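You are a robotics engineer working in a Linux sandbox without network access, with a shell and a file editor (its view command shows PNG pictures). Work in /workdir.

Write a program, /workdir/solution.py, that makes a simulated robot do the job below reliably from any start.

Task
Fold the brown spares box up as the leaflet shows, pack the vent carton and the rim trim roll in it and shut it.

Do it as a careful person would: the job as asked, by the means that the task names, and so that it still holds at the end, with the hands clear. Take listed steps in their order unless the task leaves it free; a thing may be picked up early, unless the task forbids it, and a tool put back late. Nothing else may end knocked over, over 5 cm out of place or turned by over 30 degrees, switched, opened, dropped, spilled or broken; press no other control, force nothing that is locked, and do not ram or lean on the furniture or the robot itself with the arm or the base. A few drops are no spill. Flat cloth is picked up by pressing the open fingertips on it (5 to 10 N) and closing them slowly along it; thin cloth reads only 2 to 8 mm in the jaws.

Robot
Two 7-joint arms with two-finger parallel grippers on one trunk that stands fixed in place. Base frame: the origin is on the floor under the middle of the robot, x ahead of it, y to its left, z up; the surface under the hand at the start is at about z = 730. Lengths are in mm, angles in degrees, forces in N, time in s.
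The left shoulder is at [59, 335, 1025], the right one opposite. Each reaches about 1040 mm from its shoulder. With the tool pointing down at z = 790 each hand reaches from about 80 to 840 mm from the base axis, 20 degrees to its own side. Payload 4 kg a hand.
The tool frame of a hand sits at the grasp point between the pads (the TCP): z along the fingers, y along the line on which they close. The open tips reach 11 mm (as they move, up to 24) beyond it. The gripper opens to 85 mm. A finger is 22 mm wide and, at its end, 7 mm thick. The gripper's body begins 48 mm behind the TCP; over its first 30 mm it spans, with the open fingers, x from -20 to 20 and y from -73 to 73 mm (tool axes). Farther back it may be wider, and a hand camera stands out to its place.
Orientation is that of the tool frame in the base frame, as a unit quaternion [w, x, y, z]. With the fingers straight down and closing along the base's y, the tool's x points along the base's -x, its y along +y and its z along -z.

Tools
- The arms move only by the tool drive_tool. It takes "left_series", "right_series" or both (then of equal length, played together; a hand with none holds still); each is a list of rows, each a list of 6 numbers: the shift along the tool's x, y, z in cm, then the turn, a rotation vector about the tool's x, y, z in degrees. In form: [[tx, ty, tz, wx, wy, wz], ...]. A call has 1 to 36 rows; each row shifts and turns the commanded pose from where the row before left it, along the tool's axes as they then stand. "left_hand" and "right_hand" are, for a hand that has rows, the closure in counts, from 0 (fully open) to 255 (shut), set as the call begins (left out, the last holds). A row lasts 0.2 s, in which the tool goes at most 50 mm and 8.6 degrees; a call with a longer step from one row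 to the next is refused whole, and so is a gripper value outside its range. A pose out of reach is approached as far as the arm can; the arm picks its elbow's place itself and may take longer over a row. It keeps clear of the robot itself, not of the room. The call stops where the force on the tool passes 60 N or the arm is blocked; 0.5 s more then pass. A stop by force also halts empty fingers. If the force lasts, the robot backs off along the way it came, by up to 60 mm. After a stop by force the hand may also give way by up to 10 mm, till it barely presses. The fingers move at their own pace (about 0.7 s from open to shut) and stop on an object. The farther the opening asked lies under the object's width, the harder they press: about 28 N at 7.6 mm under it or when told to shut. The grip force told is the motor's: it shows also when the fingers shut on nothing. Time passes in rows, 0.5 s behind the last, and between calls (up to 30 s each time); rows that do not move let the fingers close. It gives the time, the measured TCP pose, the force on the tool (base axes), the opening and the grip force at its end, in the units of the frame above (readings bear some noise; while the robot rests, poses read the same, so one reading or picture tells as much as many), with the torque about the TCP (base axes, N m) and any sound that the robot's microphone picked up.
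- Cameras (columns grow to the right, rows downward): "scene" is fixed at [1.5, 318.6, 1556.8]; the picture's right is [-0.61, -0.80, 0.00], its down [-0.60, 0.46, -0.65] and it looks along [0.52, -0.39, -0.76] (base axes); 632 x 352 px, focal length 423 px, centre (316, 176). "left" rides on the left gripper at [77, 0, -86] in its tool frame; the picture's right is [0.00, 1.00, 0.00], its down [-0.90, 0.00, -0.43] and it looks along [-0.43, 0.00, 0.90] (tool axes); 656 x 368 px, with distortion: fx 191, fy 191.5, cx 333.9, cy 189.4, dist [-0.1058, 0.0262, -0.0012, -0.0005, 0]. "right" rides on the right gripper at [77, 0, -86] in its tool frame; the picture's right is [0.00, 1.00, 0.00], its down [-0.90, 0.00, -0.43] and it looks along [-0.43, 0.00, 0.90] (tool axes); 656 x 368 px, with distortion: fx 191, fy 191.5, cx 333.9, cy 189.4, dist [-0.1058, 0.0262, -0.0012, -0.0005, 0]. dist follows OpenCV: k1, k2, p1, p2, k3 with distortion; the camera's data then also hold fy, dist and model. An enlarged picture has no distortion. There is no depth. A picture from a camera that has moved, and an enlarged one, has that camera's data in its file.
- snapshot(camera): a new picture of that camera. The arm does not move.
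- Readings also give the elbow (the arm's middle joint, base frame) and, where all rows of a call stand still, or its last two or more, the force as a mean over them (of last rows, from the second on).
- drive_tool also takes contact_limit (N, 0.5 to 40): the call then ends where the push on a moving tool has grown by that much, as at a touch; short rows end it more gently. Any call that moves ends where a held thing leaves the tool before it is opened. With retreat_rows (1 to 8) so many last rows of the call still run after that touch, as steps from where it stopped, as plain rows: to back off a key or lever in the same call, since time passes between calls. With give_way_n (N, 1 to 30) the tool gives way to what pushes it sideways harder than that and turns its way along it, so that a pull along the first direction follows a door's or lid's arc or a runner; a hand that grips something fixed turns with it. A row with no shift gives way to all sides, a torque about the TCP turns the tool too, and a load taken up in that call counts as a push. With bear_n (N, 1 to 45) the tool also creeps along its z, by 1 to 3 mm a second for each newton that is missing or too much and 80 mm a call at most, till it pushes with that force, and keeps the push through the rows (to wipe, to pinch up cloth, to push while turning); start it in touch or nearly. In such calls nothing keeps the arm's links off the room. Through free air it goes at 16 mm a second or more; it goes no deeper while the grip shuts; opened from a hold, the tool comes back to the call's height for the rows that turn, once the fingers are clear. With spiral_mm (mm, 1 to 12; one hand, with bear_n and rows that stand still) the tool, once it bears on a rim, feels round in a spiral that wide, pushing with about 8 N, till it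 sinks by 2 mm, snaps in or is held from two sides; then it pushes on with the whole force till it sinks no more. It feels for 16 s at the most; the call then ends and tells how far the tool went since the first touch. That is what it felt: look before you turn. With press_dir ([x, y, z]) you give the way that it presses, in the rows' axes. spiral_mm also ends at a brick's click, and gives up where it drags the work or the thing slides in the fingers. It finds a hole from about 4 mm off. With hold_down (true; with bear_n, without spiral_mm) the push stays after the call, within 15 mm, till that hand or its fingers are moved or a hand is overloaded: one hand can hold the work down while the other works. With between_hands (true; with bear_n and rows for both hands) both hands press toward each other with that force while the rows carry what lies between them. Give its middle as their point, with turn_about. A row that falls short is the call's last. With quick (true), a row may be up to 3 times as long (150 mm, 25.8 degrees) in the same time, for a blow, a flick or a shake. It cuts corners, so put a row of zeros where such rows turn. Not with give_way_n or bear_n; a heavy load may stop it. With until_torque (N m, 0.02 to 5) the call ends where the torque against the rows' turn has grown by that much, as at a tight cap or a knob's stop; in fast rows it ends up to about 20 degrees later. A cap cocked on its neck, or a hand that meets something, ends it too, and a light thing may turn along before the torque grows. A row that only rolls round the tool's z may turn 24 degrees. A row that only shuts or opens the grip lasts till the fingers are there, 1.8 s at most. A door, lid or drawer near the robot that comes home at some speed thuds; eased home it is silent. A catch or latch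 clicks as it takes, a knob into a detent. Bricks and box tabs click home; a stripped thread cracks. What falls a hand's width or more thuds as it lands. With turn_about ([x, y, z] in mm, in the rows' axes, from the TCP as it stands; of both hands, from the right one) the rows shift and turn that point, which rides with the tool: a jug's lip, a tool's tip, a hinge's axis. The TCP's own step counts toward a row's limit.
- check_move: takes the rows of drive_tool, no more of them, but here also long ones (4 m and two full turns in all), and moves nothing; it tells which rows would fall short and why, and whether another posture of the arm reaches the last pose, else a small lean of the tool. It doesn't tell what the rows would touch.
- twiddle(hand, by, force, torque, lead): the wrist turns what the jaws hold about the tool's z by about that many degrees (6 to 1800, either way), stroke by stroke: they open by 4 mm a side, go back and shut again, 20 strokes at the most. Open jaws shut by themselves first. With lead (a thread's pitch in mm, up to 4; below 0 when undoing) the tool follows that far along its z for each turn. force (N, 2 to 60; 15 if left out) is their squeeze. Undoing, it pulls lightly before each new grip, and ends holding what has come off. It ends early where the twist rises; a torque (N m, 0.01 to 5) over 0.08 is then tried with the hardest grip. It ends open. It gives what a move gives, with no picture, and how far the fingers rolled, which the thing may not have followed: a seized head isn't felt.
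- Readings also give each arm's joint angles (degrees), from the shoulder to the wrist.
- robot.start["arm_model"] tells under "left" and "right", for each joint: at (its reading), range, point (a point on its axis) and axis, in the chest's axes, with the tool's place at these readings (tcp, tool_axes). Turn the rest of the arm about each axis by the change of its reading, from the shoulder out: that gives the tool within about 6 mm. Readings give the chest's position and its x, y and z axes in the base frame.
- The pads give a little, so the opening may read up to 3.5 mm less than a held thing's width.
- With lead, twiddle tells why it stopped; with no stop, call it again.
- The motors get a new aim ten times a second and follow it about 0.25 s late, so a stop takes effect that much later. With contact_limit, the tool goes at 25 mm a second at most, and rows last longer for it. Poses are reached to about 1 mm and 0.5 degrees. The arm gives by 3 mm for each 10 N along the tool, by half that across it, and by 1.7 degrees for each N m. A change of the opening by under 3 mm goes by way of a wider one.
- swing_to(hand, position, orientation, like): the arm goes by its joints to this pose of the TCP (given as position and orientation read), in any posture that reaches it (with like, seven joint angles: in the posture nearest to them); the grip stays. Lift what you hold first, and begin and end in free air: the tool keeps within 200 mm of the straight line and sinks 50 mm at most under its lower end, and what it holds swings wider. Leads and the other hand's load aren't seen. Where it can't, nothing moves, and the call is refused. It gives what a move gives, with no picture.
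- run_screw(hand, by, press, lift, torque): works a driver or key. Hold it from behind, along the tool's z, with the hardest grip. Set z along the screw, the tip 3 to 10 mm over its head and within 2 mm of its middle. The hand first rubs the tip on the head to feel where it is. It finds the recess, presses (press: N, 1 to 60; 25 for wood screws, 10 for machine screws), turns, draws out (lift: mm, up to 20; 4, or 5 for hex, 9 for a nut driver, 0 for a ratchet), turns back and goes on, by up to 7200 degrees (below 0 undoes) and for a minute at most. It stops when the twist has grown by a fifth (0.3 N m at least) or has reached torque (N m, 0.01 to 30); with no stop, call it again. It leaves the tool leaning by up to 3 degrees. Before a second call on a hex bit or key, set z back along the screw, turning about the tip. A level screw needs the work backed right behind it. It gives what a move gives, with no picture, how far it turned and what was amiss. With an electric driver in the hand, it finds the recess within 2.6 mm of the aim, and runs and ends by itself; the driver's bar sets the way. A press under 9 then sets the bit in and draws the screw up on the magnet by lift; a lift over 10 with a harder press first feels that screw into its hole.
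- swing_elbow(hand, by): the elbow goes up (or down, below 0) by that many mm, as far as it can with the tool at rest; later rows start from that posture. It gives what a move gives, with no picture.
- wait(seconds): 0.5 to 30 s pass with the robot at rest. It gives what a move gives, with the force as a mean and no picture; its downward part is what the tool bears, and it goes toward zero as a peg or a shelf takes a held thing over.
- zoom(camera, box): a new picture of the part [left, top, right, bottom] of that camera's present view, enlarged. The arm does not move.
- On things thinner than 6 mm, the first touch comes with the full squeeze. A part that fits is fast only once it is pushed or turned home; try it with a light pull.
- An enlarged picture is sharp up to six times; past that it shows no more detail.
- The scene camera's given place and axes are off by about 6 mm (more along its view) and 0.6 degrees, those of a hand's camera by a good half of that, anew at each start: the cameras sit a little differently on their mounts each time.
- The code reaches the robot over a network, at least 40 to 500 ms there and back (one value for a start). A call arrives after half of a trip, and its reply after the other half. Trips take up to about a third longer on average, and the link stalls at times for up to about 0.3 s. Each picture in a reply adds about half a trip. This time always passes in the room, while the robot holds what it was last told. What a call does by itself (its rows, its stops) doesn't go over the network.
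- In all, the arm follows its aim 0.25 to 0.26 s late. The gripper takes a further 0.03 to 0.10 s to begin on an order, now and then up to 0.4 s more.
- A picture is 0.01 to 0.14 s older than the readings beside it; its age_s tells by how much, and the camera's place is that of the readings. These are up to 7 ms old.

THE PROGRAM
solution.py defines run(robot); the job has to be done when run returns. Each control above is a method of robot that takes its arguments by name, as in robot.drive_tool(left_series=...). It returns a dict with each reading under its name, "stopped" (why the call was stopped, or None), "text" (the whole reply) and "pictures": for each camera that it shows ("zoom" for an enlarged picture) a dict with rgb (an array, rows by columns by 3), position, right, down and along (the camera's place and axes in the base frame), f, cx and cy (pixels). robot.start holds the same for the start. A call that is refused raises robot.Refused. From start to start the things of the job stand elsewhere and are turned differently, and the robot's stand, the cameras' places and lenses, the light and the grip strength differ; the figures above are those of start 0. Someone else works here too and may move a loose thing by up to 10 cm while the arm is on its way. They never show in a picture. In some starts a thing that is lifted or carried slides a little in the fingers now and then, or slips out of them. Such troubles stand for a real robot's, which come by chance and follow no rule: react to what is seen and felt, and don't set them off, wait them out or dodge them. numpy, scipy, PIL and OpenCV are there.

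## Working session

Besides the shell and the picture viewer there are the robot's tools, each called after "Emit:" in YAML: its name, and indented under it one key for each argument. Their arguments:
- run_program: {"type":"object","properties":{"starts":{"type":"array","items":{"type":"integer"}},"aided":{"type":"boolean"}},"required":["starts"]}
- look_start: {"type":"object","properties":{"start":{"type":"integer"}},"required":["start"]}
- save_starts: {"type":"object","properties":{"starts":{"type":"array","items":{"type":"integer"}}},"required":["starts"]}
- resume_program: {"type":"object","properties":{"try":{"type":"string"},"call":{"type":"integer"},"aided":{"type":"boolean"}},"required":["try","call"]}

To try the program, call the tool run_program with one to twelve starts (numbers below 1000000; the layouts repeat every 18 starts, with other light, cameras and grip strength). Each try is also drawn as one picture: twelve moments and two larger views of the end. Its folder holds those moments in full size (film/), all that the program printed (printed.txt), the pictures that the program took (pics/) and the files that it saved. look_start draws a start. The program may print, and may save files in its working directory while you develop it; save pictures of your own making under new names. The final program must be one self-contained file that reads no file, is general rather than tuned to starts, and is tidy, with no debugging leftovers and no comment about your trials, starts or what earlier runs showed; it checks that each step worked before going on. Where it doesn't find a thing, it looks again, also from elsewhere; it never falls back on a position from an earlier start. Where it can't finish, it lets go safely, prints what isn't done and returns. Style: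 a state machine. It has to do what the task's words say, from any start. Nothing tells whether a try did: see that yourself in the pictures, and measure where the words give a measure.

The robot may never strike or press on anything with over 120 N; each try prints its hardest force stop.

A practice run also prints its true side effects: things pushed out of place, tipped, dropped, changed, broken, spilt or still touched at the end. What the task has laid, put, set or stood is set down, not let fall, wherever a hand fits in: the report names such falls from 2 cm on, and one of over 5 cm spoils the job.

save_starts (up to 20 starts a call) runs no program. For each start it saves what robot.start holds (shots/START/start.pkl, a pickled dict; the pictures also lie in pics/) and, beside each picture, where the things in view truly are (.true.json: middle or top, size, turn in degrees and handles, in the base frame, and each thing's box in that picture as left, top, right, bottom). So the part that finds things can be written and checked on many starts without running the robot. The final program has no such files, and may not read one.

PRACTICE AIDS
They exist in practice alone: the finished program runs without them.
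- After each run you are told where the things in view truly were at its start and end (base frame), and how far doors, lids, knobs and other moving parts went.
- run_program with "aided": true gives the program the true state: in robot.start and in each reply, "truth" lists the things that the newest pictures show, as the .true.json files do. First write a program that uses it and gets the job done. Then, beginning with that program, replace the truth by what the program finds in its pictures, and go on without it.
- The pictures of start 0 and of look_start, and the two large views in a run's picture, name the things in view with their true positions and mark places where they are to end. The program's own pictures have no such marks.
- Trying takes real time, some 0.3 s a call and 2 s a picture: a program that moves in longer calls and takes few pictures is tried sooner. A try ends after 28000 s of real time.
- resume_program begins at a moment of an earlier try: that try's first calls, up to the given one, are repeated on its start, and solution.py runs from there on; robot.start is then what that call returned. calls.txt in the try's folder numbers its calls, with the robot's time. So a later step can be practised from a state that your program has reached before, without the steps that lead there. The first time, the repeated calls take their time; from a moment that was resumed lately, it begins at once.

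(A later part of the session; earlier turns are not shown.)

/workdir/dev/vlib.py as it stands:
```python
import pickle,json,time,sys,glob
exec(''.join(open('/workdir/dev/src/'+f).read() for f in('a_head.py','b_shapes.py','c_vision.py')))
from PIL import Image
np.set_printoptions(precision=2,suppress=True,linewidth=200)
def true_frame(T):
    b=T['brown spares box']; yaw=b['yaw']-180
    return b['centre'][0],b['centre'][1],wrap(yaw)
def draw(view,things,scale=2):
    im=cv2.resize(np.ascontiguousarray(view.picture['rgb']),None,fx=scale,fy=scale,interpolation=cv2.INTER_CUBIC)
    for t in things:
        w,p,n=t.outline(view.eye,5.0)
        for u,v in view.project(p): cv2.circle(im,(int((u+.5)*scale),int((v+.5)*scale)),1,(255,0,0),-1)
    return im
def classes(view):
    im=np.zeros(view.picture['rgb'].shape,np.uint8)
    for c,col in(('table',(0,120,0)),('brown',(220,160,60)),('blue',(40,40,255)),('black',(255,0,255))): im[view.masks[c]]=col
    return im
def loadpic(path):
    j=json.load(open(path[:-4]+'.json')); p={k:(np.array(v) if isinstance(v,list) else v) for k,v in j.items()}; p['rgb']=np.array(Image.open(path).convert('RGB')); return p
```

```bash
cd /workdir; cat dev/src/d_motion.py
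```

```text
# ---------------------------------------------------------------------------------------------
# Hands
# ---------------------------------------------------------------------------------------------

# How a hand is held: the heading of its camera seen from above, and how far and toward which
# heading its wrist leans.
Stance = namedtuple("Stance", "camera lean toward", defaults=(0, 0))
UPRIGHT = Stance(180)
TIP = 24.0                  # from the TCP to the ends of the shut fingers
WRIST = 334.0               # from there back to the wrist
REACH = (275.0, 712.0)      # how near to and how far from its shoulder a wrist goes with ease
SHUT, OPEN = 0.0, 85.3


def tool_axes(pose):
    """A pose is the fingertips' place, the camera's heading and the wrist's lean along x and y."""
    lean = Rotation.from_rotvec(np.radians([-pose[5], pose[4], 0.0])).as_matrix()
    return lean @ turn(Z, pose[3]) * vec(1, -1, -1)


def tool_point(pose):
    return pose[:3] - TIP * tool_axes(pose)[:, 2]


class Hand:
    """One arm. Its fingertips are steered in the frame that the rig works in."""

    POSTURE = (-17, 27, -60, 67, 23, 99, 143)       # elbow up and out
    JOINT_STIFFNESS = vec(1000, 1000, 1000, 1000, 480, 480, 480) * 1e3     # N mm per radian
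    TOOL_GIVE = np.diag([0.14, 0.14, 0.31])         # mm per N

    def __init__(self, rig, side, start):
        self.rig = rig
        self.side = side
        self.outward = 1 if side == "left" else -1
        chest = np.array(start["chest axes"], float).T
        origin = np.array(start["chest position"], float)
        model = start["arm_model"][side]
        self.joint_zero = np.array(model["at"], float)
        self.joint_points = np.array(model["point"], float) @ chest.T + origin
        self.joint_axes = np.array(model["axis"], float) @ chest.T
        self.joint_axes /= np.linalg.norm(self.joint_axes, axis=1)[:, None]
        self.shoulder = self.joint_points[1]
        self.aim = self.measured()
        self.stance = UPRIGHT
        self.adrift = False

    def reading(self, name):
        return np.array(self.rig.reply[f"{self.side}_{name}"], float)

    def wrap_camera(self, heading):
        """The same heading, within the range that the wrist turns through."""
        return wrap(heading, 135.0 if self.side == "left" else -135.0)

    def measured(self):
        axes = Rotation.from_quat(np.roll(self.reading("orientation"), -1)).as_matrix()
        up = -axes[:, 2]
        lean = np.degrees(np.arccos(np.clip(up[2], -1, 1))) * up[:2] / max(np.hypot(*up[:2]), 1e-9)
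        camera = tool_axes(np.r_[0, 0, 0, 0, lean]).T @ axes[:, 0]
        heading = self.wrap_camera(np.degrees(np.arctan2(-camera[1], camera[0])))
        return np.r_[self.reading("position") + TIP * axes[:, 2], heading, lean]

    @property
    def tip(self):
        return self.rig.frame.local(self.measured()[:3])

    @property
    def aimed_tip(self):
        return self.rig.frame.local(self.aim[:3])

    @property
    def force(self):
        return self.reading("force") @ self.rig.frame.axes

    @property
    def opening(self):
        return float(self.reading("gripper_width"))

    @property
    def holding(self):
        return self.opening > 1.5 and self.reading("grasp_force") > 5

    def strain(self, tips, stance, frame):
        """How far the wrist would be out of easy reach with the fingertips at these places (base frame)."""
        lean = stance.lean * np.array(cos_sin(frame.heading(stance.toward)))
        arm = tips - WRIST * tool_axes(np.r_[0, 0, 0, 0, lean])[:, 2] - self.shoulder
        length = np.linalg.norm(arm, axis=-1, keepdims=True)
        level = np.maximum(np.sum(arm[..., :2] ** 2, axis=-1, keepdims=True), 1.0)
        return arm[..., :2] * length * (length - np.clip(length, *REACH)) / level

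    def pose(self, tip, stance, frame=None):
        """The pose for that place and stance; the hand leans a little more where its reach asks for it."""
        frame = frame or self.rig.frame
        tip = frame.world(tip)
        relief = np.clip(-self.strain(tip, stance, frame) / WRIST, -0.3, 0.3)
        lean = stance.lean * np.array(cos_sin(frame.heading(stance.toward))) + np.degrees(relief)
        return np.r_[tip + 9 * np.linalg.norm(relief) * Z, self.wrap_camera(frame.heading(stance.camera)), lean]

    def compliance(self):
        """The matrix that tells how far a force on the fingertips bends the arm as it now stands."""
        rotation, shift, points, axes = np.eye(3), np.zeros(3), [], []
        for point, axis, angle in zip(self.joint_points, self.joint_axes,
                                      self.reading("joint angles") - self.joint_zero):
            points.append(rotation @ point + shift)
            axes.append(rotation @ axis)
            step = turn(axis, angle)
            shift = shift + rotation @ (point - step @ point)
            rotation = rotation @ step
        pose = self.measured()
        at_tip = np.cross(axes, pose[:3] - np.array(points))
        at_tool = np.cross(axes, tool_point(pose) - np.array(points))
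        tool = tool_axes(pose)
        give = at_tool.T @ (at_tip / self.JOINT_STIFFNESS[:, None]) + tool @ self.TOOL_GIVE @ tool.T
        return self.rig.frame.axes.T @ give @ self.rig.frame.axes

    def path(self, *tips, stance=None):
        self.stance = stance or self.stance
        return [self.pose(tip, self.stance) for tip in tips]

    def move(self, *tips, stance=None, grip=None, **options):
        grips = {} if grip is None else {self: grip}
        return self.rig.drive({self: self.path(*tips, stance=stance)}, grips, **options)

    def sink(self, *tips, limit=6.0):
        """Goes where nothing should be in the way, gently enough to stop if something is."""
        if self.move(*tips, touch=limit):
            raise Setback(f"the {self.side} hand met something")

    def lift_off(self, height):
        """The path that takes the load off the fingertips without dragging them, and then rises."""
        tip = self.measured()[:3]
        return [np.r_[tip + rise * Z, self.aim[3:]] for rise in (3, max(3, height - self.tip[2]))]

    def grip(self, opening):
        self.rig.drive({self: [self.aim] * 2}, {self: opening})

    def swing(self, pose, posture=None):
        """Goes by the joints. This also tells exactly where the hand is aimed after a stop."""
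        like = self.reading("joint angles") if posture is None else posture
        orientation = np.roll(Rotation.from_matrix(tool_axes(pose)).as_quat(), 1)
        reply = self.rig.call("swing_to", hand=self.side, position=tool_point(pose).tolist(),
                              orientation=orientation.tolist(), like=[float(angle) for angle in like])
        self.adrift = bool(reply["stopped"])
        self.aim = self.measured() if self.adrift else pose
        if self.adrift:
            raise Setback(f"the {self.side} arm was stopped")


class Rig:
    """The robot with its two hands and its latest readings."""

    def __init__(self, robot):
        self.robot = robot
        self.reply = robot.start
        self.sounds = ""
        self.frame = Frame(0, 0, TABLE_HEIGHT)
        self.left = Hand(self, "left", robot.start)
        self.right = Hand(self, "right", robot.start)
        self.hands = (self.left, self.right)

    def call(self, control, **arguments):
        try:
            reply = getattr(self.robot, control)(**arguments)
        except self.robot.Refused as refusal:
            raise Setback(f"{control} was refused: {refusal}") from refusal
        if "left_position" in reply:
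            self.reply = reply
            self.sounds += str(reply.get("heard") or "")
        return reply

    def wait(self, seconds):
        self.call("wait", seconds=float(seconds))

    @staticmethod
    def subdivide(start, waypoints, step):
        poses = []
        for goal in waypoints:
            shift = np.linalg.norm(goal[:3] - start[:3])
            angle = np.hypot(goal[3] - start[3], np.linalg.norm(goal[4:] - start[4:]))
            count = max(1, int(np.ceil(max(shift / step, angle / 7.0) - 1e-6)))
            poses += list(np.linspace(start, goal, count + 1)[1:])
            start = goal
        return poses

    @staticmethod
    def rows(poses):
        rows = []
        for start, goal in zip(poses, poses[1:]):
            axes = tool_axes(start)
            shift = (tool_point(goal) - tool_point(start)) @ axes / 10
            twist = Rotation.from_matrix(axes.T @ tool_axes(goal)).as_rotvec()
            rows.append(np.r_[shift, np.degrees(twist)].tolist())
        return rows

    def drive(self, paths, grips=None, step=40, touch=None):
        """Takes the hands along their paths. With touch, it tells whether so hard a touch ended the move."""
        paths = {hand: self.subdivide(hand.aim, path, step) for hand, path in paths.items()}
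        length = max(map(len, paths.values()))
        for first in range(0, length, 36):
            arguments = {"contact_limit": touch} if touch else {}
            for hand, path in paths.items():
                poses = [path[min(i, len(path) - 1)] for i in range(first, min(first + 36, length))]
                arguments[f"{hand.side}_series"] = self.rows([hand.aim] + poses)
                if grips and hand in grips:
                    arguments[f"{hand.side}_hand"] = round(np.interp(grips[hand], (SHUT, 42, OPEN), (255, 128, 0)))
                hand.aim = poses[-1]
            stopped = self.call("drive_tool", **arguments)["stopped"]
            behind = any(np.linalg.norm(hand.measured()[:3] - hand.aim[:3]) > 6 + np.linalg.norm(hand.force)
                         for hand in paths)
            if stopped or behind:
                for hand in paths:
                    hand.aim, hand.adrift = hand.measured(), True
                if stopped and touch:
                    return True
                raise Setback(stopped or "a hand fell short of its aim")
        return False
```

```bash
cd /workdir; cat dev/src/e_bench.py
```

```text
# ---------------------------------------------------------------------------------------------
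# Keeping track of the things and moving them about
# ---------------------------------------------------------------------------------------------

# The front hand works at the front wall's end of the box, the rear hand at the lid's end.
FRONT, REAR = 1, -1
HOME = {FRONT: vec(20, 130, 230), REAR: vec(20, -170, 230)}
PINNING = {FRONT: Stance(180, 30, 90), REAR: Stance(180, 30, 270)}
LENGTHWISE = Stance(270)
TUCKING = Stance(270, 10, 0)
ANCHORING = Stance(270, 84, 90)

# The places that are hardest to reach, and the room that the fingers need round the blank.
FOLDING_REACH = [(end, (sign * x, y, z), stance) for sign in (1, -1) for end, x, y, z, stance in (
    (REAR, 160, -22, 0, UPRIGHT), (REAR, 138, -92, 14, UPRIGHT), (FRONT, 138, 92, 14, UPRIGHT),
    (REAR, 146, -235, 0, UPRIGHT), (FRONT, 62, -205, 3, PINNING[FRONT]), (FRONT, 0, 50, 60, UPRIGHT))]
SHUTTING_REACH = [(REAR, (18, 90, 110), TUCKING), (REAR, (10, -290, 120), LENGTHWISE),
                  (FRONT, (-18, 74, 59), ANCHORING)]
FINGER_ROOM = np.array([(x, y, 0) for x, y in (
    (152, -22), (-152, -22), (140, -235), (-140, -235), (0, 190), (0, -335), (140, 120), (-140, 120))], float)
HAND_ROOM = np.array([(185, y, 0) for y in (-260, -180, -100, -20, 60, 120)], float)

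# Points on an open hand: toward its camera, along its jaws and above its fingertips.
HAND_SHAPE = np.array([(along, sign * across, up) for sign in (1, -1) for along, across, up in (
    (11, 50, 13), (-11, 50, 13), (0, 60, 40), (20, 73, 72), (-20, 73, 72), (60, 16, 107), (99, 16, 107),
    (-55, 20, 114), (80, 47, 160))], float)


class Bench:
    """What is known of the table and the things on it, and the ways to shift them."""

    def __init__(self, robot):
        self.rig = Rig(robot)
        self.mounts = {hand: np.zeros(7) for hand in self.rig.hands}
        self.box = Thing("brown", blank_slabs(), 8.0)
        self.carton = Thing("blue", carton_slabs(*CARTON_SIZE), 4.0)
        self.roll = Thing("black", roll_slabs(), 5.0)
        self.loose_items = [self.carton, self.roll]
        self.loose_hinges = set()
        self.height = TABLE_HEIGHT
        self.table = None
        self.place = None       # where the box is to lie
        self.hand = {}

    # --- looking

    def views(self, *hands):
        return [View(self.rig.call("snapshot", camera=hand.side)["pictures"][hand.side], self.mounts[hand])
                for hand in hands or self.rig.hands]

    def survey(self, attempt):
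        """Finds the table, the box and the items from high up, each attempt from another place."""
        rig = self.rig
        x, y = ((470, 200), (400, 260), (520, 150))[attempt % 3]
        rig.frame = Frame(0, 0, self.height)
        rig.drive({hand: [np.r_[hand.aim[:2], max(hand.aim[2], self.height + 350), hand.aim[3:]],
                          np.r_[420, hand.outward * np.clip(hand.outward * hand.aim[1], 120, 400),
                                self.height + 370, hand.aim[3:]]] for hand in rig.hands},
                  dict.fromkeys(rig.hands, SHUT))
        for hand in rig.hands:
            hand.swing(hand.pose((x, y * hand.outward, 390), UPRIGHT), Hand.POSTURE)
        views = self.views()
        self.table = TableMap(views, self.height)
        self.box.state.update(x=450.0, y=-100.0, yaw=0.0, handed=1)
        if not locate(self.box, views, PLACE, 360, 18, np.arange(0, 360, 10), self.on_table):
            raise Setback("the box is not to be seen")
        if abs(self.box.state["yaw"]) > 90:
            self.box.state.update(yaw=wrap(self.box.state["yaw"] + 180), handed=-1)
        for item in self.loose_items:
            item.state.update(x=450.0, y=100.0)
            if not self.locate_item(item, views, 450):
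                raise Setback(f"the {item.slabs[0].name} is not to be seen")
        self.table.mark_obstacles([self.box] + self.loose_items)
        self.hand = dict(zip((FRONT, REAR), rig.hands[::self.box.state["handed"]]))
        self.place = self.choose_place(FOLDING_REACH)
        rig.frame = self.box.frame

    def on_table(self, points):
        return self.table.from_edge(points) > 0

    def locate_item(self, item, views, span):
        if item is self.roll:
            return locate(item, views, dict(x=30.0, y=30.0), span, 8, [0], self.on_table)
        return locate(item, views, PLACE, span, 8, np.arange(0, 180, 15), self.on_table)

    def follow_box(self, views, hinges=None):
        """Brings the box's place up to date, and reads the named hinges among the given angles."""
        spreads = dict(PLACE, **dict.fromkeys(self.loose_hinges, 6.0))
        if not locate(self.box, views, spreads, 144, 12, np.arange(-30, 31, 6)):
            raise Setback("the box is not to be seen")
        for name, angles in (hinges or {}).items():
            read_hinge(self.box, views, name, angles)
        if hinges:
            fit(self.box, views, dict(spreads, **dict.fromkeys(hinges, 6.0)))
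        self.rig.frame = self.box.frame

    def go_home(self, frame=None):
        rig = self.rig
        paths = {hand: [hand.pose(HOME[end], UPRIGHT, frame or self.place)] for end, hand in self.hand.items()}
        if any(np.abs(path[0] - hand.aim).max() > 2 or hand.opening > 2 for hand, path in paths.items()):
            rig.drive(paths, dict.fromkeys(rig.hands, SHUT))
        for hand in rig.hands:
            hand.stance = UPRIGHT
            if hand.adrift:
                hand.swing(hand.aim)

    def look_round(self):
        self.go_home()
        views = self.views()
        self.follow_box(views)
        for item in self.loose_items:
            self.locate_item(item, views, 128)

    def check_place(self):
        """Looks whether the box lies at its place with nothing in the way."""
        self.look_round()
        if self.off_place() > 18 or any(self.in_the_way(item, [self.box.frame], 12) for item in self.loose_items):
            raise Misplaced("the things are not where the work needs them")

    def off_place(self):
        ends = [(0, 150, 0), (0, -250, 0)]
        return np.linalg.norm(self.box.frame.world(ends) - self.place.world(ends), axis=1).max()

    def feel_table(self):
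        """Measures the table's height by a touch on the box's floor."""
        self.go_home()
        hand = self.hand[FRONT if self.box.state["y"] * self.box.state["handed"] > 0 else REAR]
        other = self.hand[REAR] if hand is self.hand[FRONT] else self.hand[FRONT]
        self.follow_box(self.views())
        aside = self.rig.frame.world((0, 0, 230)) + 260 * other.outward * Y
        self.rig.drive({hand: hand.path((0, 0, 40), stance=UPRIGHT), other: other.path(self.rig.frame.local(aside))})
        if not hand.move((0, 0, -30), touch=4):
            raise Setback("the table was not felt")
        hand.move(hand.aimed_tip - 3 * Z)
        lowest = hand.measured()[2] - 9 * np.radians(np.linalg.norm(hand.aim[4:]))
        hand.move((0, 0, 80))
        spot = self.box.frame.origin
        self.follow_box(self.views(other))
        if np.abs(self.box.frame.local(spot)[:2]).max() > 60:
            raise Setback("the box was not under the finger")
        self.height = self.place.origin[2] = lowest - CARD
        for thing in [self.box] + self.loose_items:
            thing.state["z"] = self.height

    def calibrate(self):
        """Finds how the hand cameras sit on their mounts, from views of the blank with the wrists turned."""
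        views, places = [], []
        for twist, shift in ((0, (0, 0, 0)), (90, (-40, -60, -50)), (180, (-80, -20, -30))):
            self.rig.drive({hand: [hand.pose(HOME[end] + shift, Stance(180 + end * twist), self.place)]
                            for end, hand in self.hand.items()})
            views += self.views()
            self.follow_box(views[-2:])
            places.append(self.box.frame.origin)
        self.go_home()
        if np.ptp(places, axis=0).max() > 25:
            raise Setback("the box moved between the views")
        agreement = [fit(self.box, views, PLACE, self.mounts.values()) for _ in range(2)][-1]
        if agreement < 0.85:
            for mount in self.mounts.values():
                mount[:] = 0
            raise Setback("the views of the box do not agree")

    # --- planning

    def choose_place(self, reaches):
        """The place for the box that the hands reach best, with room round it and few items to move."""
        handed, origin = self.box.state["handed"], self.box.frame.origin
        square = Frame(0, 0, 0, 0, handed)
        places = np.array([(x, y, self.height) for x in range(340, 640, 10) for y in range(-320, 321, 10)], float)

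        def strain(reaches):
            return np.max([np.linalg.norm(self.hand[end].strain(places + square.world(tip), stance, square), axis=1)
                           for end, tip, stance in reaches], axis=0)

        support = self.table.from_edge(places[:, None] + square.world(FINGER_ROOM)).min(axis=1)
        room = self.table.from_obstacles(places[:, None] + square.world(np.r_[HAND_ROOM, FINGER_ROOM])).min(axis=1)
        costs = ((strain(reaches) / 25) ** 2 + 0.7 * (strain(SHUTTING_REACH) > 0)
                 + (np.maximum(12 - support, 0) / 8) ** 2 + (np.maximum(30 - room, 0) / 20) ** 2 + 50 * (room < 3)
                 + np.linalg.norm(places - origin, axis=1) / 500)
        outline = square.world(self.box.frame.local(self.box.edges()[0]))[:, :2]
        taken = cKDTree(np.r_[outline, square.world(FINGER_ROOM)[:, :2]])
        for item in self.loose_items:
            gaps, _ = taken.query(item.edges()[0][::4, :2] - places[:, None, :2], distance_upper_bound=60)
            costs += (gaps.min(axis=1) < 25) + np.maximum(45 - gaps.min(axis=1), 0) / 150
        return Frame(*places[costs.argmin()], 0.0, handed)

    def box_way(self):
        """The frames through which the box goes from where it lies to its place."""
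        here = self.box.frame
        count = 2 + int(self.off_place() / 8)
        return [Frame(*origin, yaw, here.handed) for origin, yaw in
                zip(np.linspace(here.origin, self.place.origin, count), np.linspace(here.yaw, 0, count))]

    def ground_taken(self, frames):
        points = self.box.frame.local(self.box.edges()[0])
        return cKDTree(np.vstack([frame.world(points) for frame in frames] + [frames[-1].world(FINGER_ROOM)])[:, :2])

    def in_the_way(self, item, frames, margin):
        return self.ground_taken(frames).query(item.edges()[0][:, :2])[0].min() < margin

    def hand_room(self, tips, heading, item):
        """The room round the open, upright hand at these places, when it is there for that item."""
        points = np.asarray(tips)[..., None, :] + HAND_SHAPE @ turn(Z, heading).T
        others = np.vstack([thing.edges()[0] for thing in [self.box] + self.loose_items if thing is not item])
        others = np.vstack([others[others[:, 2] > self.height + 8], 1e4 * Z])
        return np.minimum(cKDTree(others).query(points)[0],
                          self.table.from_obstacles(points) + 0.15 * HAND_SHAPE[:, 2]).min(axis=-1)

    def parking_place(self, item, frames):
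        hand = self.rig.left
        places = np.array([(x, y, self.height) for x in range(240, 800, 10) for y in range(-100, 600, 10)], float)
        half = np.ptp(item.corners[0], axis=0)[:2] / 2
        rim = places[:, None, :2] + half * np.array([(x, y) for x in (-1, 0, 1) for y in (-1, 0, 1)])
        gaps = self.ground_taken(frames).query(rim, distance_upper_bound=60)[0].min(axis=1)
        usable = (gaps > 20) & (self.table.from_edge(rim).min(axis=1) > 15)
        usable &= (self.hand_room(places, 180, item) > 18) & (self.table.from_obstacles(places) > 60)
        usable &= (places - self.place.origin) @ Y > 0
        for other in self.loose_items:
            usable &= (other is item) | (np.linalg.norm(places - other.frame.origin, axis=1) > 95)
        if not usable.any():
            raise Setback(f"there is no room to put the {item.slabs[0].name} aside")
        costs = (np.linalg.norm(places - item.frame.origin, axis=1) + 4 * np.maximum(45 - gaps, 0)
                 + 3 * np.maximum(60 - self.table.from_edge(rim).min(axis=1), 0)
                 + 5 * np.linalg.norm(hand.strain(places, UPRIGHT, Frame(0, 0, 0)), axis=1))
        return places[usable][costs[usable].argmin()]

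    # --- moving things

    def arrange(self, reaches):
        """Puts aside what is in the way and brings the box to the best place for the work."""
        self.look_round()
        self.place = self.choose_place(reaches)
        for item in self.loose_items:
            if self.in_the_way(item, self.box_way(), 8) or self.in_the_way(item, [self.place], 20):
                spot = self.parking_place(item, self.box_way())
                self.pick_up(item, 34)
                self.put_down(item, [spot], 34)
                self.look_round()
        for _ in range(4):
            if self.off_place() < 8:
                return
            if any(self.in_the_way(item, self.box_way()[1:], 3) for item in self.loose_items):
                raise Misplaced("an item is in the box's way")
            (self.pull_box if self.box.state["inner wall"] > 80 else self.drag_box)()
            self.look_round()
        raise Setback("the box does not follow the fingers")

    def drag_box(self):
        """Slides the box with one finger pressed on its floor and one on its lid."""
        rig, way = self.rig, self.box_way()
        spots = {FRONT: vec(0, 30, CARD), REAR: vec(0, -245, CARD)}

        def paths(frames, offsets):
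            return {hand: [hand.pose(spots[end] + offsets[end], PINNING[end], frame) for frame in frames]
                    for end, hand in self.hand.items()}

        rig.drive(paths(way[:1], dict.fromkeys(spots, 70 * Z)))
        if rig.drive(paths(way[:1], dict.fromkeys(spots, 9 * Z)), touch=6):
            raise Setback("a finger met something above the box")
        pressed = {end: -hand.compliance() @ (12 * Z) for end, hand in self.hand.items()}
        rig.drive(paths(way[:1], pressed), step=6)
        if min(hand.force[2] for hand in rig.hands) < 5:
            raise Setback("a finger did not find the box")
        self.follow_box(self.views())
        if np.linalg.norm(self.box.frame.origin - way[0].origin) > 12:
            raise Misplaced("the box has moved")
        rig.drive(paths(way, pressed))
        rig.drive({hand: hand.lift_off(80) for hand in rig.hands})
        self.box.state.update(x=self.place.origin[0], y=self.place.origin[1], yaw=0.0)

    def pull_box(self):
        """Slides the box by its finished front wall."""
        hand, way = self.hand[FRONT], self.box_way()
        hold = vec(0, 78.3, 33)
        hand.move(hold + 40 * Z, stance=UPRIGHT, grip=40)
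        self.follow_box(self.views())
        hand.move(hold + 30 * Z)
        hand.sink(hold)
        hand.grip(SHUT)
        if not 6 < hand.opening < 14:
            raise Setback("the front wall is not between the fingers")
        rear = self.hand[REAR]
        self.rig.drive({hand: [hand.pose(hold, UPRIGHT, frame) for frame in way],
                        rear: [rear.pose(HOME[REAR], UPRIGHT, frame) for frame in way]})
        self.box.state.update(x=self.place.origin[0], y=self.place.origin[1], yaw=0.0)
        self.rig.frame = self.box.frame
        hand.grip(30)
        hand.move(hold + 60 * Z)

    def pick_up(self, item, clearance):
        """Takes the item in the left hand and lifts it so high above the table."""
        rig, hand = self.rig, self.rig.left
        rig.frame = Frame(0, 0, self.height)
        rig.right.move((self.place.origin[0], min(self.place.origin[1] - 280, -300), 260), stance=UPRIGHT)
        for height in (max(hand.tip[2], 220), 60, 60):
            before = item.frame.origin
            headings = np.arange(180, 450, 30) if item is self.roll else (item.state["yaw"] - 165) % 180 + vec(165, 345)
            heading = max(headings[headings < 455], key=lambda heading: (
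                min(self.hand_room(before, heading, item), 25) - (heading - 180) / 40))
            spot = rig.frame.local(before)
            hand.move(spot * (1, 1, 0) + height * Z, stance=Stance(heading), grip=OPEN)
            if not self.locate_item(item, self.views(hand), 128):
                raise Setback(f"the {item.slabs[0].name} is not to be seen")
            if np.linalg.norm(item.frame.origin - before) > 30:
                raise Misplaced(f"the {item.slabs[0].name} has moved")
            if height == 60 and np.linalg.norm(item.frame.origin - before) < 5:
                break
        spot = rig.frame.local(item.frame.origin) + 2 * Z
        hand.move(spot + 35 * Z)
        hand.sink(spot)
        width = np.ptp(item.corners[0][:, 1])
        hand.grip(width - 12)
        if not hand.holding or abs(hand.opening - width) > 7:
            raise Setback(f"the {item.slabs[0].name} is not between the fingers")
        hand.move(spot * (1, 1, 0) + (clearance + 2) * Z, step=15)

    def put_down(self, item, route, clearance, yaw=0.0):
        """Carries the item along the route (base frame) and sets it down on what lies at its end."""
        rig, hand = self.rig, self.rig.left
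        width = np.ptp(item.corners[0][:, 1])
        spot = rig.frame.local(route[-1]) + 2 * Z
        hand.move(*(rig.frame.local(point) * (1, 1, 0) + (clearance + 2) * Z for point in route),
                  stance=Stance(180 + yaw), step=20)
        if not hand.holding or abs(hand.opening - width) > 12:
            raise Setback(f"the {item.slabs[0].name} slipped from the fingers")
        hand.move(spot - 4 * Z, touch=4)
        if hand.tip[2] > spot[2] + 16:
            raise Setback(f"the {item.slabs[0].name} met something on its way down")
        hand.grip(width + 14)
        item.state.update(x=route[-1][0], y=route[-1][1], z=route[-1][2], yaw=yaw)
        hand.move(spot + 70 * Z, step=20)
        hand.move(spot * (1, 1, 0) + 230 * Z)

    def let_go(self):
        """Sets down what is held, and lifts both hands clear."""
        rig = self.rig
        rig.frame = Frame(0, 0, self.height)
        for hand in rig.hands:
            if hand.holding:
                if hand.opening > 15:
                    rig.drive({hand: [np.r_[hand.aim[:2], self.height - 2, hand.aim[3:]]]}, touch=4)
                hand.grip(min(hand.opening + 25, OPEN))
        for hand in sorted(rig.hands, key=lambda hand: -hand.tip[2]):
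            rig.drive({hand: hand.lift_off(230)}, step=25)
```

```bash
cd /workdir; cat dev/src/f_job.py; cat dev/shim.py dev/mk.py dev/t7.py
```

```text
# ---------------------------------------------------------------------------------------------
# The job
# ---------------------------------------------------------------------------------------------

PAD = 11.0                  # half the width of a finger
PADS = 6.5                  # half the thickness of the two shut fingers at their tips


def lid_point(wall, lid, distance):
    """A point on the lid's outer face, so far from its hinge; both angles count from the table."""
    (c, s), (cl, sl) = cos_sin(wall), cos_sin(lid)
    return vec(0, BACK_HINGE - BACK_LENGTH * c - distance * cl - CARD / 2 * sl,
               CARD / 2 + BACK_LENGTH * s + distance * sl - CARD / 2 * cl)


def flap_point(gape, fold, distance):
    """A point on the flap's outer face, with the back wall upright and the lid so far from shut."""
    (c, s), (cf, sf) = cos_sin(gape), cos_sin(gape - fold)
    return vec(0, BACK_HINGE + LID_LENGTH * c + distance * cf - CARD / 2 * sf,
               CARD / 2 + BACK_LENGTH + LID_LENGTH * s + distance * sf + CARD / 2 * cf)


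class Job(Bench):
    """The state machine. Each step is a state; 'arrange' and 'recover' lead back to the step at hand."""

    TRIES = 4               # for each step
    ARRANGEMENTS = 10       # in all

    def __init__(self, robot):
        super().__init__(robot)
        self.steps = {
            "find the things": lambda: self.survey(self.setbacks["find the things"]),
            "feel the table": self.feel_table,
            "calibrate the cameras": self.calibrate,
            "fold the far side": partial(self.fold_side, "far"),
            "fold the near side": partial(self.fold_side, "near"),
            "fold the back ears": partial(self.fold_ears, "back"),
            "fold the front ears": partial(self.fold_ears, "front"),
            "roll the front wall": self.roll_front_wall,
            "lock the front wall": self.lock_front_wall,
            "fold the far wing": partial(self.fold_wing, "far"),
            "fold the near wing": partial(self.fold_wing, "near"),
            "fold the flap": self.fold_flap,
            "raise the back wall": self.raise_back_wall,
            "pack the vent carton": partial(self.pack, self.carton),
            "pack the rim trim roll": partial(self.pack, self.roll),
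            "shut the lid": self.shut_lid}
        self.to_do = list(self.steps)
        self.setbacks = Counter()
        self.pinned = None

    def run(self):
        state = self.to_do[0]
        while state != "end":
            try:
                state = self.enter(state)
            except Setback as setback:
                print(f"{state}: {setback}")
                state = self.after(state, setback)
        print("Not done: " + ", ".join(self.to_do) if self.to_do else "The box is packed and shut.")

    def enter(self, state):
        """Does the work of a state and names the next one."""
        if state in ("recover", "give up"):
            self.let_go()
            if state == "give up":
                return "end"
        elif state == "arrange":
            self.let_go()
            self.arrange(FOLDING_REACH if self.loose_items else SHUTTING_REACH)
        else:
            self.steps[state]()
            self.to_do.remove(state)
        return self.to_do[0] if self.to_do else "end"

    def after(self, state, setback):
        if state == "give up":
            return "end"
        misplaced = isinstance(setback, Misplaced)
        counter, limit = ("arrange", self.ARRANGEMENTS) if misplaced else (self.to_do[0], self.TRIES)
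        self.setbacks[counter] += 1
        if self.setbacks[counter] >= limit:
            return "give up"
        return "arrange" if misplaced else "recover"

    # --- holding the box down

    def pin(self, end, x, y, force, against=(0, 0)):
        """Presses the box on the table with one hand, braced against a push. Returns the other hand."""
        holder, worker = self.hand[end], self.hand[-end]
        spot = vec(x, y, CARD)
        self.rig.drive({holder: holder.path(spot + 70 * Z, stance=PINNING[end]),
                        worker: worker.path((20, y - end * 230, 210), stance=UPRIGHT)})
        holder.sink(spot + 9 * Z)
        holder.move(spot + 3 * Z, spot - holder.compliance() @ vec(*against, force), step=7)
        self.pinned = holder, holder.tip, worker.aimed_tip
        meant = self.rig.frame.world(spot)
        self.follow_box(self.views(worker))
        if np.linalg.norm(self.rig.frame.world(spot) - meant) > 8:
            raise Misplaced("the box has moved")
        if holder.force[2] < force / 2:
            raise Setback("the finger does not hold the box")
        self.pinned = holder, holder.tip, worker.aimed_tip
        return worker

    def follow_pin(self):
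        """Shifts the box frame by as much as the pinning finger has been pushed along."""
        holder, tip, waiting = self.pinned
        shift = self.rig.frame.axes @ (holder.tip - tip)
        self.box.state["x"] += shift[0]
        self.box.state["y"] += shift[1]
        self.rig.frame = self.box.frame

    def inspect(self, worker, hinges):
        worker.move(self.pinned[2])
        self.follow_box(self.views(worker), hinges)

    def unpin(self):
        holder = self.pinned[0]
        self.rig.drive({holder: holder.lift_off(90)}, step=20)

    # --- folding

    def set_against_edge(self, hand, edge, outward, push):
        """Puts the fingertips on the table and presses them against the edge of a flat panel."""
        hand.move(edge + 7 * outward + 70 * Z)
        hand.sink(edge + 7 * outward + 6 * Z)
        give = hand.compliance()
        hand.move(edge + 7 * outward - 1.5 * Z, edge - give @ (push * outward + 3.5 * Z), step=6)
        if hand.force @ outward < push / 2.5:
            raise Setback("the finger slid over the panel's edge")
        return give

    def fold_panel(self, hand, name, hinge, outward, length, angle, press, dwell):
        """Folds a short panel up and over to that angle, and holds it there while the crease sets."""
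        def at(angle, radius, up=0.0):
            c, s = cos_sin(angle)
            return hinge + (radius * c + PAD) * outward + (radius * s + up) * Z

        def load(angle, radial, across=3.0):
            c, s = cos_sin(angle)
            return give @ ((radial * c + across * s) * outward + (radial * s - across * c) * Z)

        def reached():
            x, z = (hand.tip - hinge) @ outward - PAD, hand.tip[2] - CARD / 2
            return np.degrees(np.arctan2(z, x))

        rest, radius = self.box.state[name], length - 7
        if rest < 15:
            # The flat panel is lifted by the friction on its edge; then the finger fits under it.
            give = self.set_against_edge(hand, at(0, length), outward, 17)
            hand.move(*(at(a, length, -0.5) - load(a, 16) for a in (10, 20, 30, 35)))
            hand.move(at(25, length + 12), at(0, length + 10, 1))
            self.follow_pin()
        else:
            start = at(rest, length) * (1, 1, 0) + 12 * outward + max(1.0, rest / 4) * Z
            hand.move(start * (1, 1, 0) + 70 * Z)
            hand.sink(start)
            give = hand.compliance()
        sweep = [(0, at(0, length, 1) - load(0, 4, 0)), (5, at(5, length, -2) - load(5, 7, 0))]
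        sweep += [(a, at(a, length, -5) - load(a, 6)) for a in (15, 25, 35, 45)]
        sweep += [(a, at(a, radius) - load(a, 0, 4)) for a in range(60, min(angle, 135) + 1, 15)]
        hand.move(*(point for a, point in sweep if a >= rest - 15), step=12)
        hand.move(at(angle, radius, 2) - give @ (press * Z + 2 * outward), step=5)
        for _ in range(3):
            if reached() > angle - 1.5:
                break
            hand.move(hand.aimed_tip + 1.2 * (at(angle, radius) - at(reached(), radius)), step=5)
        if dwell:
            self.rig.wait(dwell)
        hand.move(*(at(a, radius, 6) for a in np.arange(angle - 5, 89, -15)),
                  at(70, length + 5, 8), at(0, length - 10, 75))
        self.box.state[name] = 0.55 * angle
        self.loose_hinges.add(name)
        self.inspect(hand, {name: np.arange(0, 116, 5)})
        return self.box.state[name]

    def fold_to(self, hand, name, hinge, outward, length, least, folds):
        """Folds the panel, harder each time, until it stays at the least angle."""
        self.follow_box(self.views(hand), {name: np.arange(0, 116, 5)}) if self.setbacks[self.to_do[0]] else None
        for fold in folds:
            if self.box.state[name] >= least or self.fold_panel(hand, name, hinge, outward, length, *fold) >= least:
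                return self.unpin()
        raise Setback(f"the {name} does not stay up")

    def fold_side(self, where):
        sign = SIDES[where]
        self.check_place()
        hand = self.pin(FRONT, -62 * sign, 20, 38, against=(-8 * sign, 0))
        self.fold_to(hand, f"{where} side", vec(sign * SIDE_HINGE, -15, 0), sign * X, SIDE_LENGTH, 77,
                     [(142, 10, 18), (148, 14, 20), (155, 16, 20)])

    def fold_ears(self, which):
        end = FRONT if which == "front" else REAR
        self.check_place()
        hand = self.pin(-end, 0, -42 * end, 28)
        for where, sign in SIDES.items():
            def at(angle, height=14.0):
                c, s = cos_sin(angle)
                off = CARD / 2 + max(PAD * abs(c) + PADS * abs(s), 7.5 * abs(c) + 12.7 * abs(s))
                return vec(sign * (SIDE_HINGE - 36 * s + off * c), end * (EAR_HINGE + 36 * c + off * s), height)

            name = f"{where} {which} ear"
            for _ in range(2):
                hand.move(at(-55, 90))
                hand.sink(at(-55), limit=8)
                hand.move(*(at(a) for a in (*range(-40, 156, 15), 170, 170)))
                hand.move(*(at(a) for a in range(155, 59, -15)), at(60, 90))
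                self.box.state[name] = 88.0
                self.inspect(hand, {name: np.arange(-30, 91, 15)})
                if self.box.state[name] > 50:
                    break
            else:
                raise Setback(f"the {name} does not stay in")
        self.unpin()

    def roll_front_wall(self):
        """Raises the front wall, rolls its inner wall over the ears and pinches the two together."""
        def at(angle, radius, up=0.0, hinge=FRONT_HINGE):
            c, s = cos_sin(angle)
            return vec(0, hinge + radius * c + PADS, radius * s + up)

        def load(angle, radial, across=2.0):
            c, s = cos_sin(angle)
            return give @ vec(0, radial * c + across * s, radial * s - across * c)

        self.check_place()
        hand = self.pin(REAR, 0, -45, 30, against=(0, -3))
        give = self.set_against_edge(hand, at(0, FRONT_LENGTH), Y, 14)
        hand.move(*(at(a, 47, -0.5, hinge=129) - load(a, 15) for a in range(10, 51, 10)))
        hand.move(at(35, 62, hinge=129), at(0, FRONT_LENGTH + 15, 1))
        self.follow_pin()
        hand.move(at(0, FRONT_LENGTH - 2, 1) - load(0, 3, 0), step=6)
        hand.move(*(at(a, FRONT_LENGTH - 3 - 0.17 * a, -min(a / 3, 5)) - load(a, max(7 - a / 10, 1), 1.5)
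                    for a in np.arange(6, 91, 3.5)))
        hand.move(*(vec(0, 83.5 - 31 * c, 48 + 31 * s) for c, s in map(cos_sin, range(75, 14, -5))))
        hand.move(*(hand.aimed_tip + shift * Y for shift in (11, 22, 22)), grip=45)
        hand.move((0, 67.5, 46), (0, 67.5, 8), step=4)
        for opening in (36, 28, 20, 14, 8, SHUT):
            hand.move(*[(0, 84 - max(opening, 10) / 2, 6.5)] * 2, grip=opening)
        pinched = 7 < hand.opening < 13
        hand.move(*[(0, 78, 7)] * 3, grip=40)
        hand.move((0, 78, 100), step=15)
        if not pinched:
            raise Setback("the front wall is not between the fingers")
        self.box.state.update({"front wall": 90.0, "wall top": 80.0, "inner wall": 100.0})
        self.box.state.update({f"{where} side": 89.0 for where in SIDES})
        self.loose_hinges -= {f"{where} side" for where in SIDES}
        self.inspect(hand, {"front wall": np.arange(0, 96, 5)})
        if self.box.state["front wall"] < 80:
            raise Setback("the front wall does not stay up")
        self.unpin()

    def lock_front_wall(self):
        """Presses the wall's top until its tabs click into the floor."""
        self.check_place()
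        hand = self.pin(REAR, 0, -45, 20)
        for x in (0, 50, -50):
            top = vec(x, 78.3, WALL_HEIGHT)
            hand.move(top + 30 * Z)
            hand.sink(top + 8 * Z)
            hand.move(top - hand.compliance() @ (25 * Z), step=3)
            self.rig.drive({hand: hand.lift_off(90)})
            if self.rig.sounds.count("click") >= 2:
                break
        self.box.state.update({"front wall": 90.0, "wall top": 86.0, "inner wall": 94.0})
        self.unpin()

    def fold_wing(self, where):
        sign = SIDES[where]
        self.check_place()
        hand = self.pin(FRONT, -62 * sign, -205, 38, against=(-8 * sign, 0))
        self.fold_to(hand, f"{where} wing", vec(sign * WING_HINGE, -235, 0), sign * X, WING_LENGTH, 91,
                     [(168, 5, 3), (170, 5, 5), (174, 6, 10)])

    def fold_flap(self):
        """The flap is only creased: its spring against the front wall is what keeps the lid shut."""
        self.check_place()
        hand = self.pin(FRONT, 0, -160, 38, against=(0, 8))
        hand.move(hand.aimed_tip, stance=LENGTHWISE)
        self.fold_to(hand, "flap", vec(0, FLAP_HINGE, 0), -Y, FLAP_LENGTH, 40, [(98, 0, 0), (102, 0, 0)])

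    def raise_back_wall(self):
        """Takes the lid by its flap and swings it up until the back wall has stood upright."""
        def pose(angle):
            stance = Stance(180, 0.4 * angle, 90)
            (c, s), (cl, sl) = cos_sin(angle), cos_sin(stance.lean)
            tip = lid_point(min(90, 0.9 * angle), angle, LID_LENGTH + 0.5)
            return hand.pose(tip + 14.5 * vec(0, sl, cl) + CARD / 2 * vec(0, s, c), stance)

        self.check_place()
        hand = self.pin(FRONT, 0, -20, 25)
        hand.move((0, -290, 80), grip=50)
        hand.sink((0, -288, 14))
        hand.move(*[(0, -279, 16)] * 3, grip=SHUT)
        if not 1.5 < hand.opening < 8:
            raise Setback("the flap is not between the fingers")
        self.rig.drive({hand: [pose(angle) for angle in range(5, 101, 5)]})
        self.rig.wait(5)
        self.rig.drive({hand: [pose(angle) for angle in range(90, 49, -10)]})
        hand.grip(40)
        hand.move(hand.aimed_tip + 50 * vec(0, *cos_sin(70)))
        hand.move((20, -290, 240), stance=UPRIGHT)
        self.box.state["back wall"] = 42.0
        self.loose_hinges |= {"back wall", "lid"}
        self.follow_box(self.views(hand), {"back wall": np.arange(0, 91, 3)})
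        self.unpin()
        if self.box.state["back wall"] < 25:
            raise Setback("the back wall does not stay up")

    # --- packing and shutting

    def pack(self, item):
        self.look_round()
        frame = self.box.frame
        spot = frame.world((-34 if item is self.carton else 46, -2, CARD))
        route, clearance = [spot], WALL_HEIGHT + 14
        if frame.local(item.frame.origin)[1] < BACK_HINGE:
            route = [frame.world((152, y, 0)) for y in (-300, -60)] + route
            clearance = max(clearance, self.box.edges()[0][:, 2].max() - self.height - 92)
        self.pick_up(item, clearance)
        self.put_down(item, route, clearance, frame.yaw)
        self.loose_items.remove(item)

    def shut_lid(self):
        """With the box held by its front wall, brings the lid over, tucks its flap in and presses it home."""
        holder, hand = self.hand[FRONT], self.hand[REAR]
        self.look_round()
        if any(self.hand[end].strain(self.box.frame.world(tip), stance, self.box.frame).any()
               for end, tip, stance in SHUTTING_REACH):
            raise Misplaced("the box is out of reach")
        top = vec(-18, 74, 59)
        self.rig.drive({holder: holder.path(top + (0, 40, 110), top + 40 * Z, stance=ANCHORING),
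                        hand: hand.path((10, -290, 240), stance=LENGTHWISE)})
        holder.sink(top + 8 * Z)
        holder.move(top + 3 * Z, top - holder.compliance() @ (30 * Z), step=7)
        hand.move((10, -290, 120))
        hand.move(*(lid_point(0.9 * a, a, 154.7) + (10, -PAD, -18) for a in range(45, 86, 10)),
                  *(lid_point(min(90, 0.9 * a), a, 135) + (10, -PAD, 0) for a in range(95, 136, 10)), step=15)
        hand.move(*(lid_point(90, a, 135) + (10, -PAD, 0) for a in (145, 149)), stance=TUCKING, step=8)
        beyond = vec(18, PAD, 1)
        corner = flap_point(31, 50, 0)
        hand.move(corner + (18, -PAD, 2), corner + beyond + Z, flap_point(31, 50, 20) + beyond, step=10)
        give = hand.compliance()
        hand.move(*(flap_point(gape, fold, 22) + beyond - lag * Y - give @ vec(0, pull, 1.5)
                    for gape, fold, pull, lag in ((30, 60, 1.5, 6), (29, 75, 3.5, 6), (28, 88, 5, 6), (26, 98, 6, 6),
                                                  (22, 100, 6.5, 5), (17, 100, 6.5, 4), (13, 99, 6.5, 4),
                                                  (10, 97, 6.5, 3))), step=3)
        hand.move(hand.tip + (0, 4, 1), hand.tip + (0, 6, 45), step=8)
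        holder.move(holder.tip + 4 * Z, holder.tip + (0, 60, 20), step=10)
        hand.move((0, 45, 95))
        hand.move((0, 45, 45), step=4)
        hand.move((0, 45, 120), step=10)
        self.rig.drive({holder: holder.path(holder.aimed_tip + (0, 40, 120)), hand: hand.path(HOME[REAR])})
        self.go_home()
        self.box.state.update({"back wall": 88.0, "lid": 92.0, "flap": 87.0})
        self.follow_box(self.views())


def run(robot):
    Job(robot).run()


# ======================= development shim (not part of the final program) =======================
import time as _time, pickle as _pickle
np.set_printoptions(precision=1,suppress=True,linewidth=200)
_T0=_time.time(); _LOG=open('log.txt','w')
def log(*a):
    _LOG.write(' '.join(str(x) for x in a)+'\n'); _LOG.flush()
_SH={'right side':'NS','left side':'FS','right front ear':'NFE','left front ear':'FFE','right back ear':'NBE','left back ear':'FBE','front wall':'FW','wall top':'WT','inner wall':'IW','back wall':'BW','lid':'LID','right lid wing':'NW','left lid wing':'FWg','lid flap':'FL'}
class Spy:
    def __init__(s,robot):
        s.r=robot; s.start=robot.start; s.Refused=robot.Refused; s.n=0; s.truth={}; s.fresh=set(); s.t=0; s.note(robot.start); s.rig=None
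    def note(s,r):
        s.t=r.get('time_s',s.t)
        if r.get('truth'):
            s.fresh=set()
            for t in r['truth']: s.truth[t['name']]=t; s.fresh.add(t['name'])
    def angles(s):
        return ' '.join(f"{v}={s.truth['brown spares box '+k]['now']:.0f}{'' if 'brown spares box '+k in s.fresh else '?'}" for k,v in _SH.items() if 'brown spares box '+k in s.truth and abs(s.truth['brown spares box '+k]['now'])>0.5)
    def box(s):
        b=s.truth.get('brown spares box')
        return f"box {b['centre']} {b['yaw']} {b['tilt']}" if b else ''
    def __getattr__(s,name):
        def f(**kw):
            r=getattr(s.r,name)(**kw); s.n+=1; s.note(r)
            for l in r['text'].split('\n'):
                if 'left_position' in r and not l.startswith(('time_s','left_','right_','chest')) and 'joints allow' not in l and l.strip(): log('   TEXT',l[:250])
            return r
        return f
def _state(job):
    s=job.box.state
    return f"est ({s['x']:.1f},{s['y']:.1f},{s['z']:.1f}) {s['yaw']:.1f} "+' '.join(f"{''.join(w[0] for w in k.split())}={v:.0f}" for k,v in s.items() if k not in('x','y','z','yaw','handed') and abs(v)>.5)
def _save(job,spy,tag):
    d=dict(mounts={h.side:m for h,m in job.mounts.items()},box=job.box.state,carton=job.carton.state,roll=job.roll.state,loose=[i.colour for i in job.loose_items],hinges=job.loose_hinges,height=job.height,table=job.table.__dict__ if job.table else None,place=job.place.__dict__ if job.place else None,to_do=job.to_do,model={k:_START[0][k] for k in('arm_model','chest axes','chest position')},sounds=job.rig.sounds)
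    _pickle.dump(d,open(f'state_{spy.n}.pkl','wb'))
_START=[]; _RESUME=None; _STOP=None; _VERBOSE=True
def _dev(robot):
    spy=Spy(robot)
    if _RESUME:
        import zlib,base64; d=_pickle.loads(zlib.decompress(base64.b64decode(_RESUME)))
        spy.start=dict(spy.wait(seconds=0.5),**d['model'])
    _START.append(spy.start); job=Job(spy); rig=job.rig
    if _RESUME:
        for h in rig.hands: job.mounts[h][:]=d['mounts'][h.side]; h.adrift=True
        job.box.state=d['box']; job.carton.state=d['carton']; job.roll.state=d['roll']; job.loose_items=[i for i in job.loose_items if i.colour in d['loose']]
        job.loose_hinges=d['hinges']; job.height=d['height']; job.table=TableMap.__new__(TableMap); job.table.__dict__.update(d['table']); job.place=Frame(0,0,0); job.place.__dict__.update(d['place'])
        job.to_do=d['to_do']; job.hand=dict(zip((FRONT,REAR),rig.hands[::job.box.state['handed']])); rig.frame=job.box.frame; rig.sounds=d['sounds']
        job.let_go()
    def head(): return f"[{spy.n}] t={spy.t:.0f}/{_time.time()-_T0:.0f}"
    enter=job.enter
    def enter2(state):
        log('==',head(),state,'|',spy.angles(),spy.box(),'|',_state(job))
        if state in job.steps and job.table: _save(job,spy,state)
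        if state==_STOP: return 'end'
        try: return enter(state)
        except Setback as e: log('!! SETBACK',head(),type(e).__name__,e); raise
    job.enter=enter2
    drive=rig.drive
    def drive2(paths,grips=None,step=40,touch=None):
        import sys; f=sys._getframe(1)
        while f.f_code.co_name in('move','sink','grip'): f=f.f_back
        try: return drive(paths,grips,step,touch)
        finally: log('  ',head(),f.f_code.co_name,*(f"{h.side[0]} {h.tip} e{(h.measured()-h.aim)[:3]@rig.frame.axes} F{h.force} w{h.opening}" for h in paths),spy.angles())
    rig.drive=drive2
    g=globals(); loc=g['locate']; ft=g['fit']; last=[0]
    def fit2(*a,**k): last[0]=ft(*a,**k); return last[0]
    g['fit']=fit2
    fb=job.follow_box
    def fb2(views,hinges=None):
        try: return fb(views,hinges)
        finally: log('  ',head(),f'LOOK q={last[0]:.2f}',_state(job),'|',spy.box(),spy.angles() if hinges else '')
    job.follow_box=fb2
    li=job.locate_item
    def li2(item,*a,**k):
        r=li(item,*a,**k); t=spy.truth.get('vent carton' if item is job.carton else 'rim trim roll',{})
        log('  ',head(),'ITEM',item.colour,r,f'q={last[0]:.2f}',item.frame.origin,round(item.state['yaw']),t.get('centre'),t.get('yaw'),t.get('tilt')); return r
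    job.locate_item=li2
    cp=job.choose_place
    def cp2(*a):
        r=cp(*a); log('   PLACE',r.origin,r.handed); return r
    job.choose_place=cp2
    try: job.run()
    except Exception:
        import traceback; log(traceback.format_exc()); raise
    log('== END',head(),job.to_do,spy.angles(),spy.box(),'|',_state(job))
run=_dev
"""mk.py [final] [resume=STATEFILE] [stop=STATE]"""
import sys,glob,zlib,base64
s=''.join(open(f).read() for f in sorted(glob.glob('/workdir/dev/src/*.py')))
if 'final' not in sys.argv:
    s+=open('/workdir/dev/shim.py').read()
    for a in sys.argv[1:]:
        k,_,v=a.partition('=')
        if k=='resume': s+='_RESUME=%r\n'%base64.b64encode(zlib.compress(open(v,'rb').read())).decode()
        if k=='stop': s+='_STOP=%r\n'%v
        if k=='add': s+=open(v).read()
open('/workdir/solution.py','w').write(s); compile(s,'solution.py','exec'); print(len(s.split('\n')),'lines',len(s),'bytes')
exec(open('/workdir/dev/vlib.py').read())
exec(''.join(open('/workdir/dev/src/'+f).read() for f in('d_motion.py','e_bench.py','f_job.py')))
class R: pass
ims=[]
for i in (map(int,sys.argv[1:]) if sys.argv[1:] else range(18)):
    s=pickle.load(open(f'/workdir/shots/{i}/start.pkl','rb')); r=R(); r.start=s; j=Job(r); t0=time.time()
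    V=[View(s['pictures'][c],np.zeros(7)) for c in('left','right','scene')]
    j.views=lambda *a:V; j.rig.drive=lambda *a,**k:None
    for h in j.rig.hands: h.swing=lambda *a:None
    T={}
    for cam in('scene','left','right'): T.update({t['name']:t for t in json.load(open(f'/workdir/shots/{i}/pics/000_{cam}.true.json'))['things']})
    try: j.survey(0)
    except Setback as e: print(i,e); continue
    sq=Frame(0,0,0,0,j.place.handed)
    st=lambda L:max(np.linalg.norm(j.hand[e].strain(j.place.world(t),s_,sq)) for e,t,s_ in L)
    msg=f"{i} t={time.time()-t0:.1f} err {j.box.frame.origin[:2]-T['brown spares box']['centre'][:2]} {j.carton.frame.origin[:2]-T['vent carton']['centre'][:2]} {j.roll.frame.origin[:2]-T['rim trim roll']['centre'][:2]} place {j.place.origin[:2]} strain {st(FOLDING_REACH):.0f} {st(SHUTTING_REACH):.0f} room {j.table.from_obstacles(j.place.world(HAND_ROOM)).min():.0f} edge {j.table.from_edge(j.place.world(FINGER_ROOM)).min():.0f}"
    im=np.zeros(j.table.SIZE+(3,),np.uint8); im[j.table.top]=(0,110,0); im[j.table.clear==0]=(200,200,200)
    def dots(P,col):
        c=np.round((P[:,:2]-j.table.CORNER)/4).astype(int).clip(0,np.array(j.table.SIZE)-1); im[c[:,0],c[:,1]]=col
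    dots(j.box.edges()[0],(120,90,30)); dots(j.place.world(j.box.frame.local(j.box.edges()[0])),(255,200,80))
    way=j.box_way(); msg+=f" sweep {min(j.table.from_obstacles(f.world(j.box.frame.local(j.box.edges()[0]))).min() for f in way):.0f}/{j.table.from_obstacles(j.box.edges()[0]).min():.0f}"
    for it,col in((j.carton,(80,80,255)),(j.roll,(255,0,255))):
        dots(it.edges()[0],col)
        if j.in_the_way(it,way,8) or j.in_the_way(it,[j.place],20):
            try: p=j.parking_place(it,way); it.state.update(x=p[0],y=p[1],yaw=0); dots(it.edges()[0],(255,255,255)); msg+=f' park {it.colour} {p[:2]}'
            except Setback as e: msg+=f' {e}'
    print(msg); im=np.ascontiguousarray(im[::-1,::-1]); cv2.putText(im,str(i),(5,20),0,.7,(255,255,255),2); ims.append(im)
ims+=[0*im]*(20-len(ims))
Image.fromarray(np.vstack([np.hstack(ims[r*5:r*5+5]) for r in range(4)])).save('/workdir/m1.png')
```

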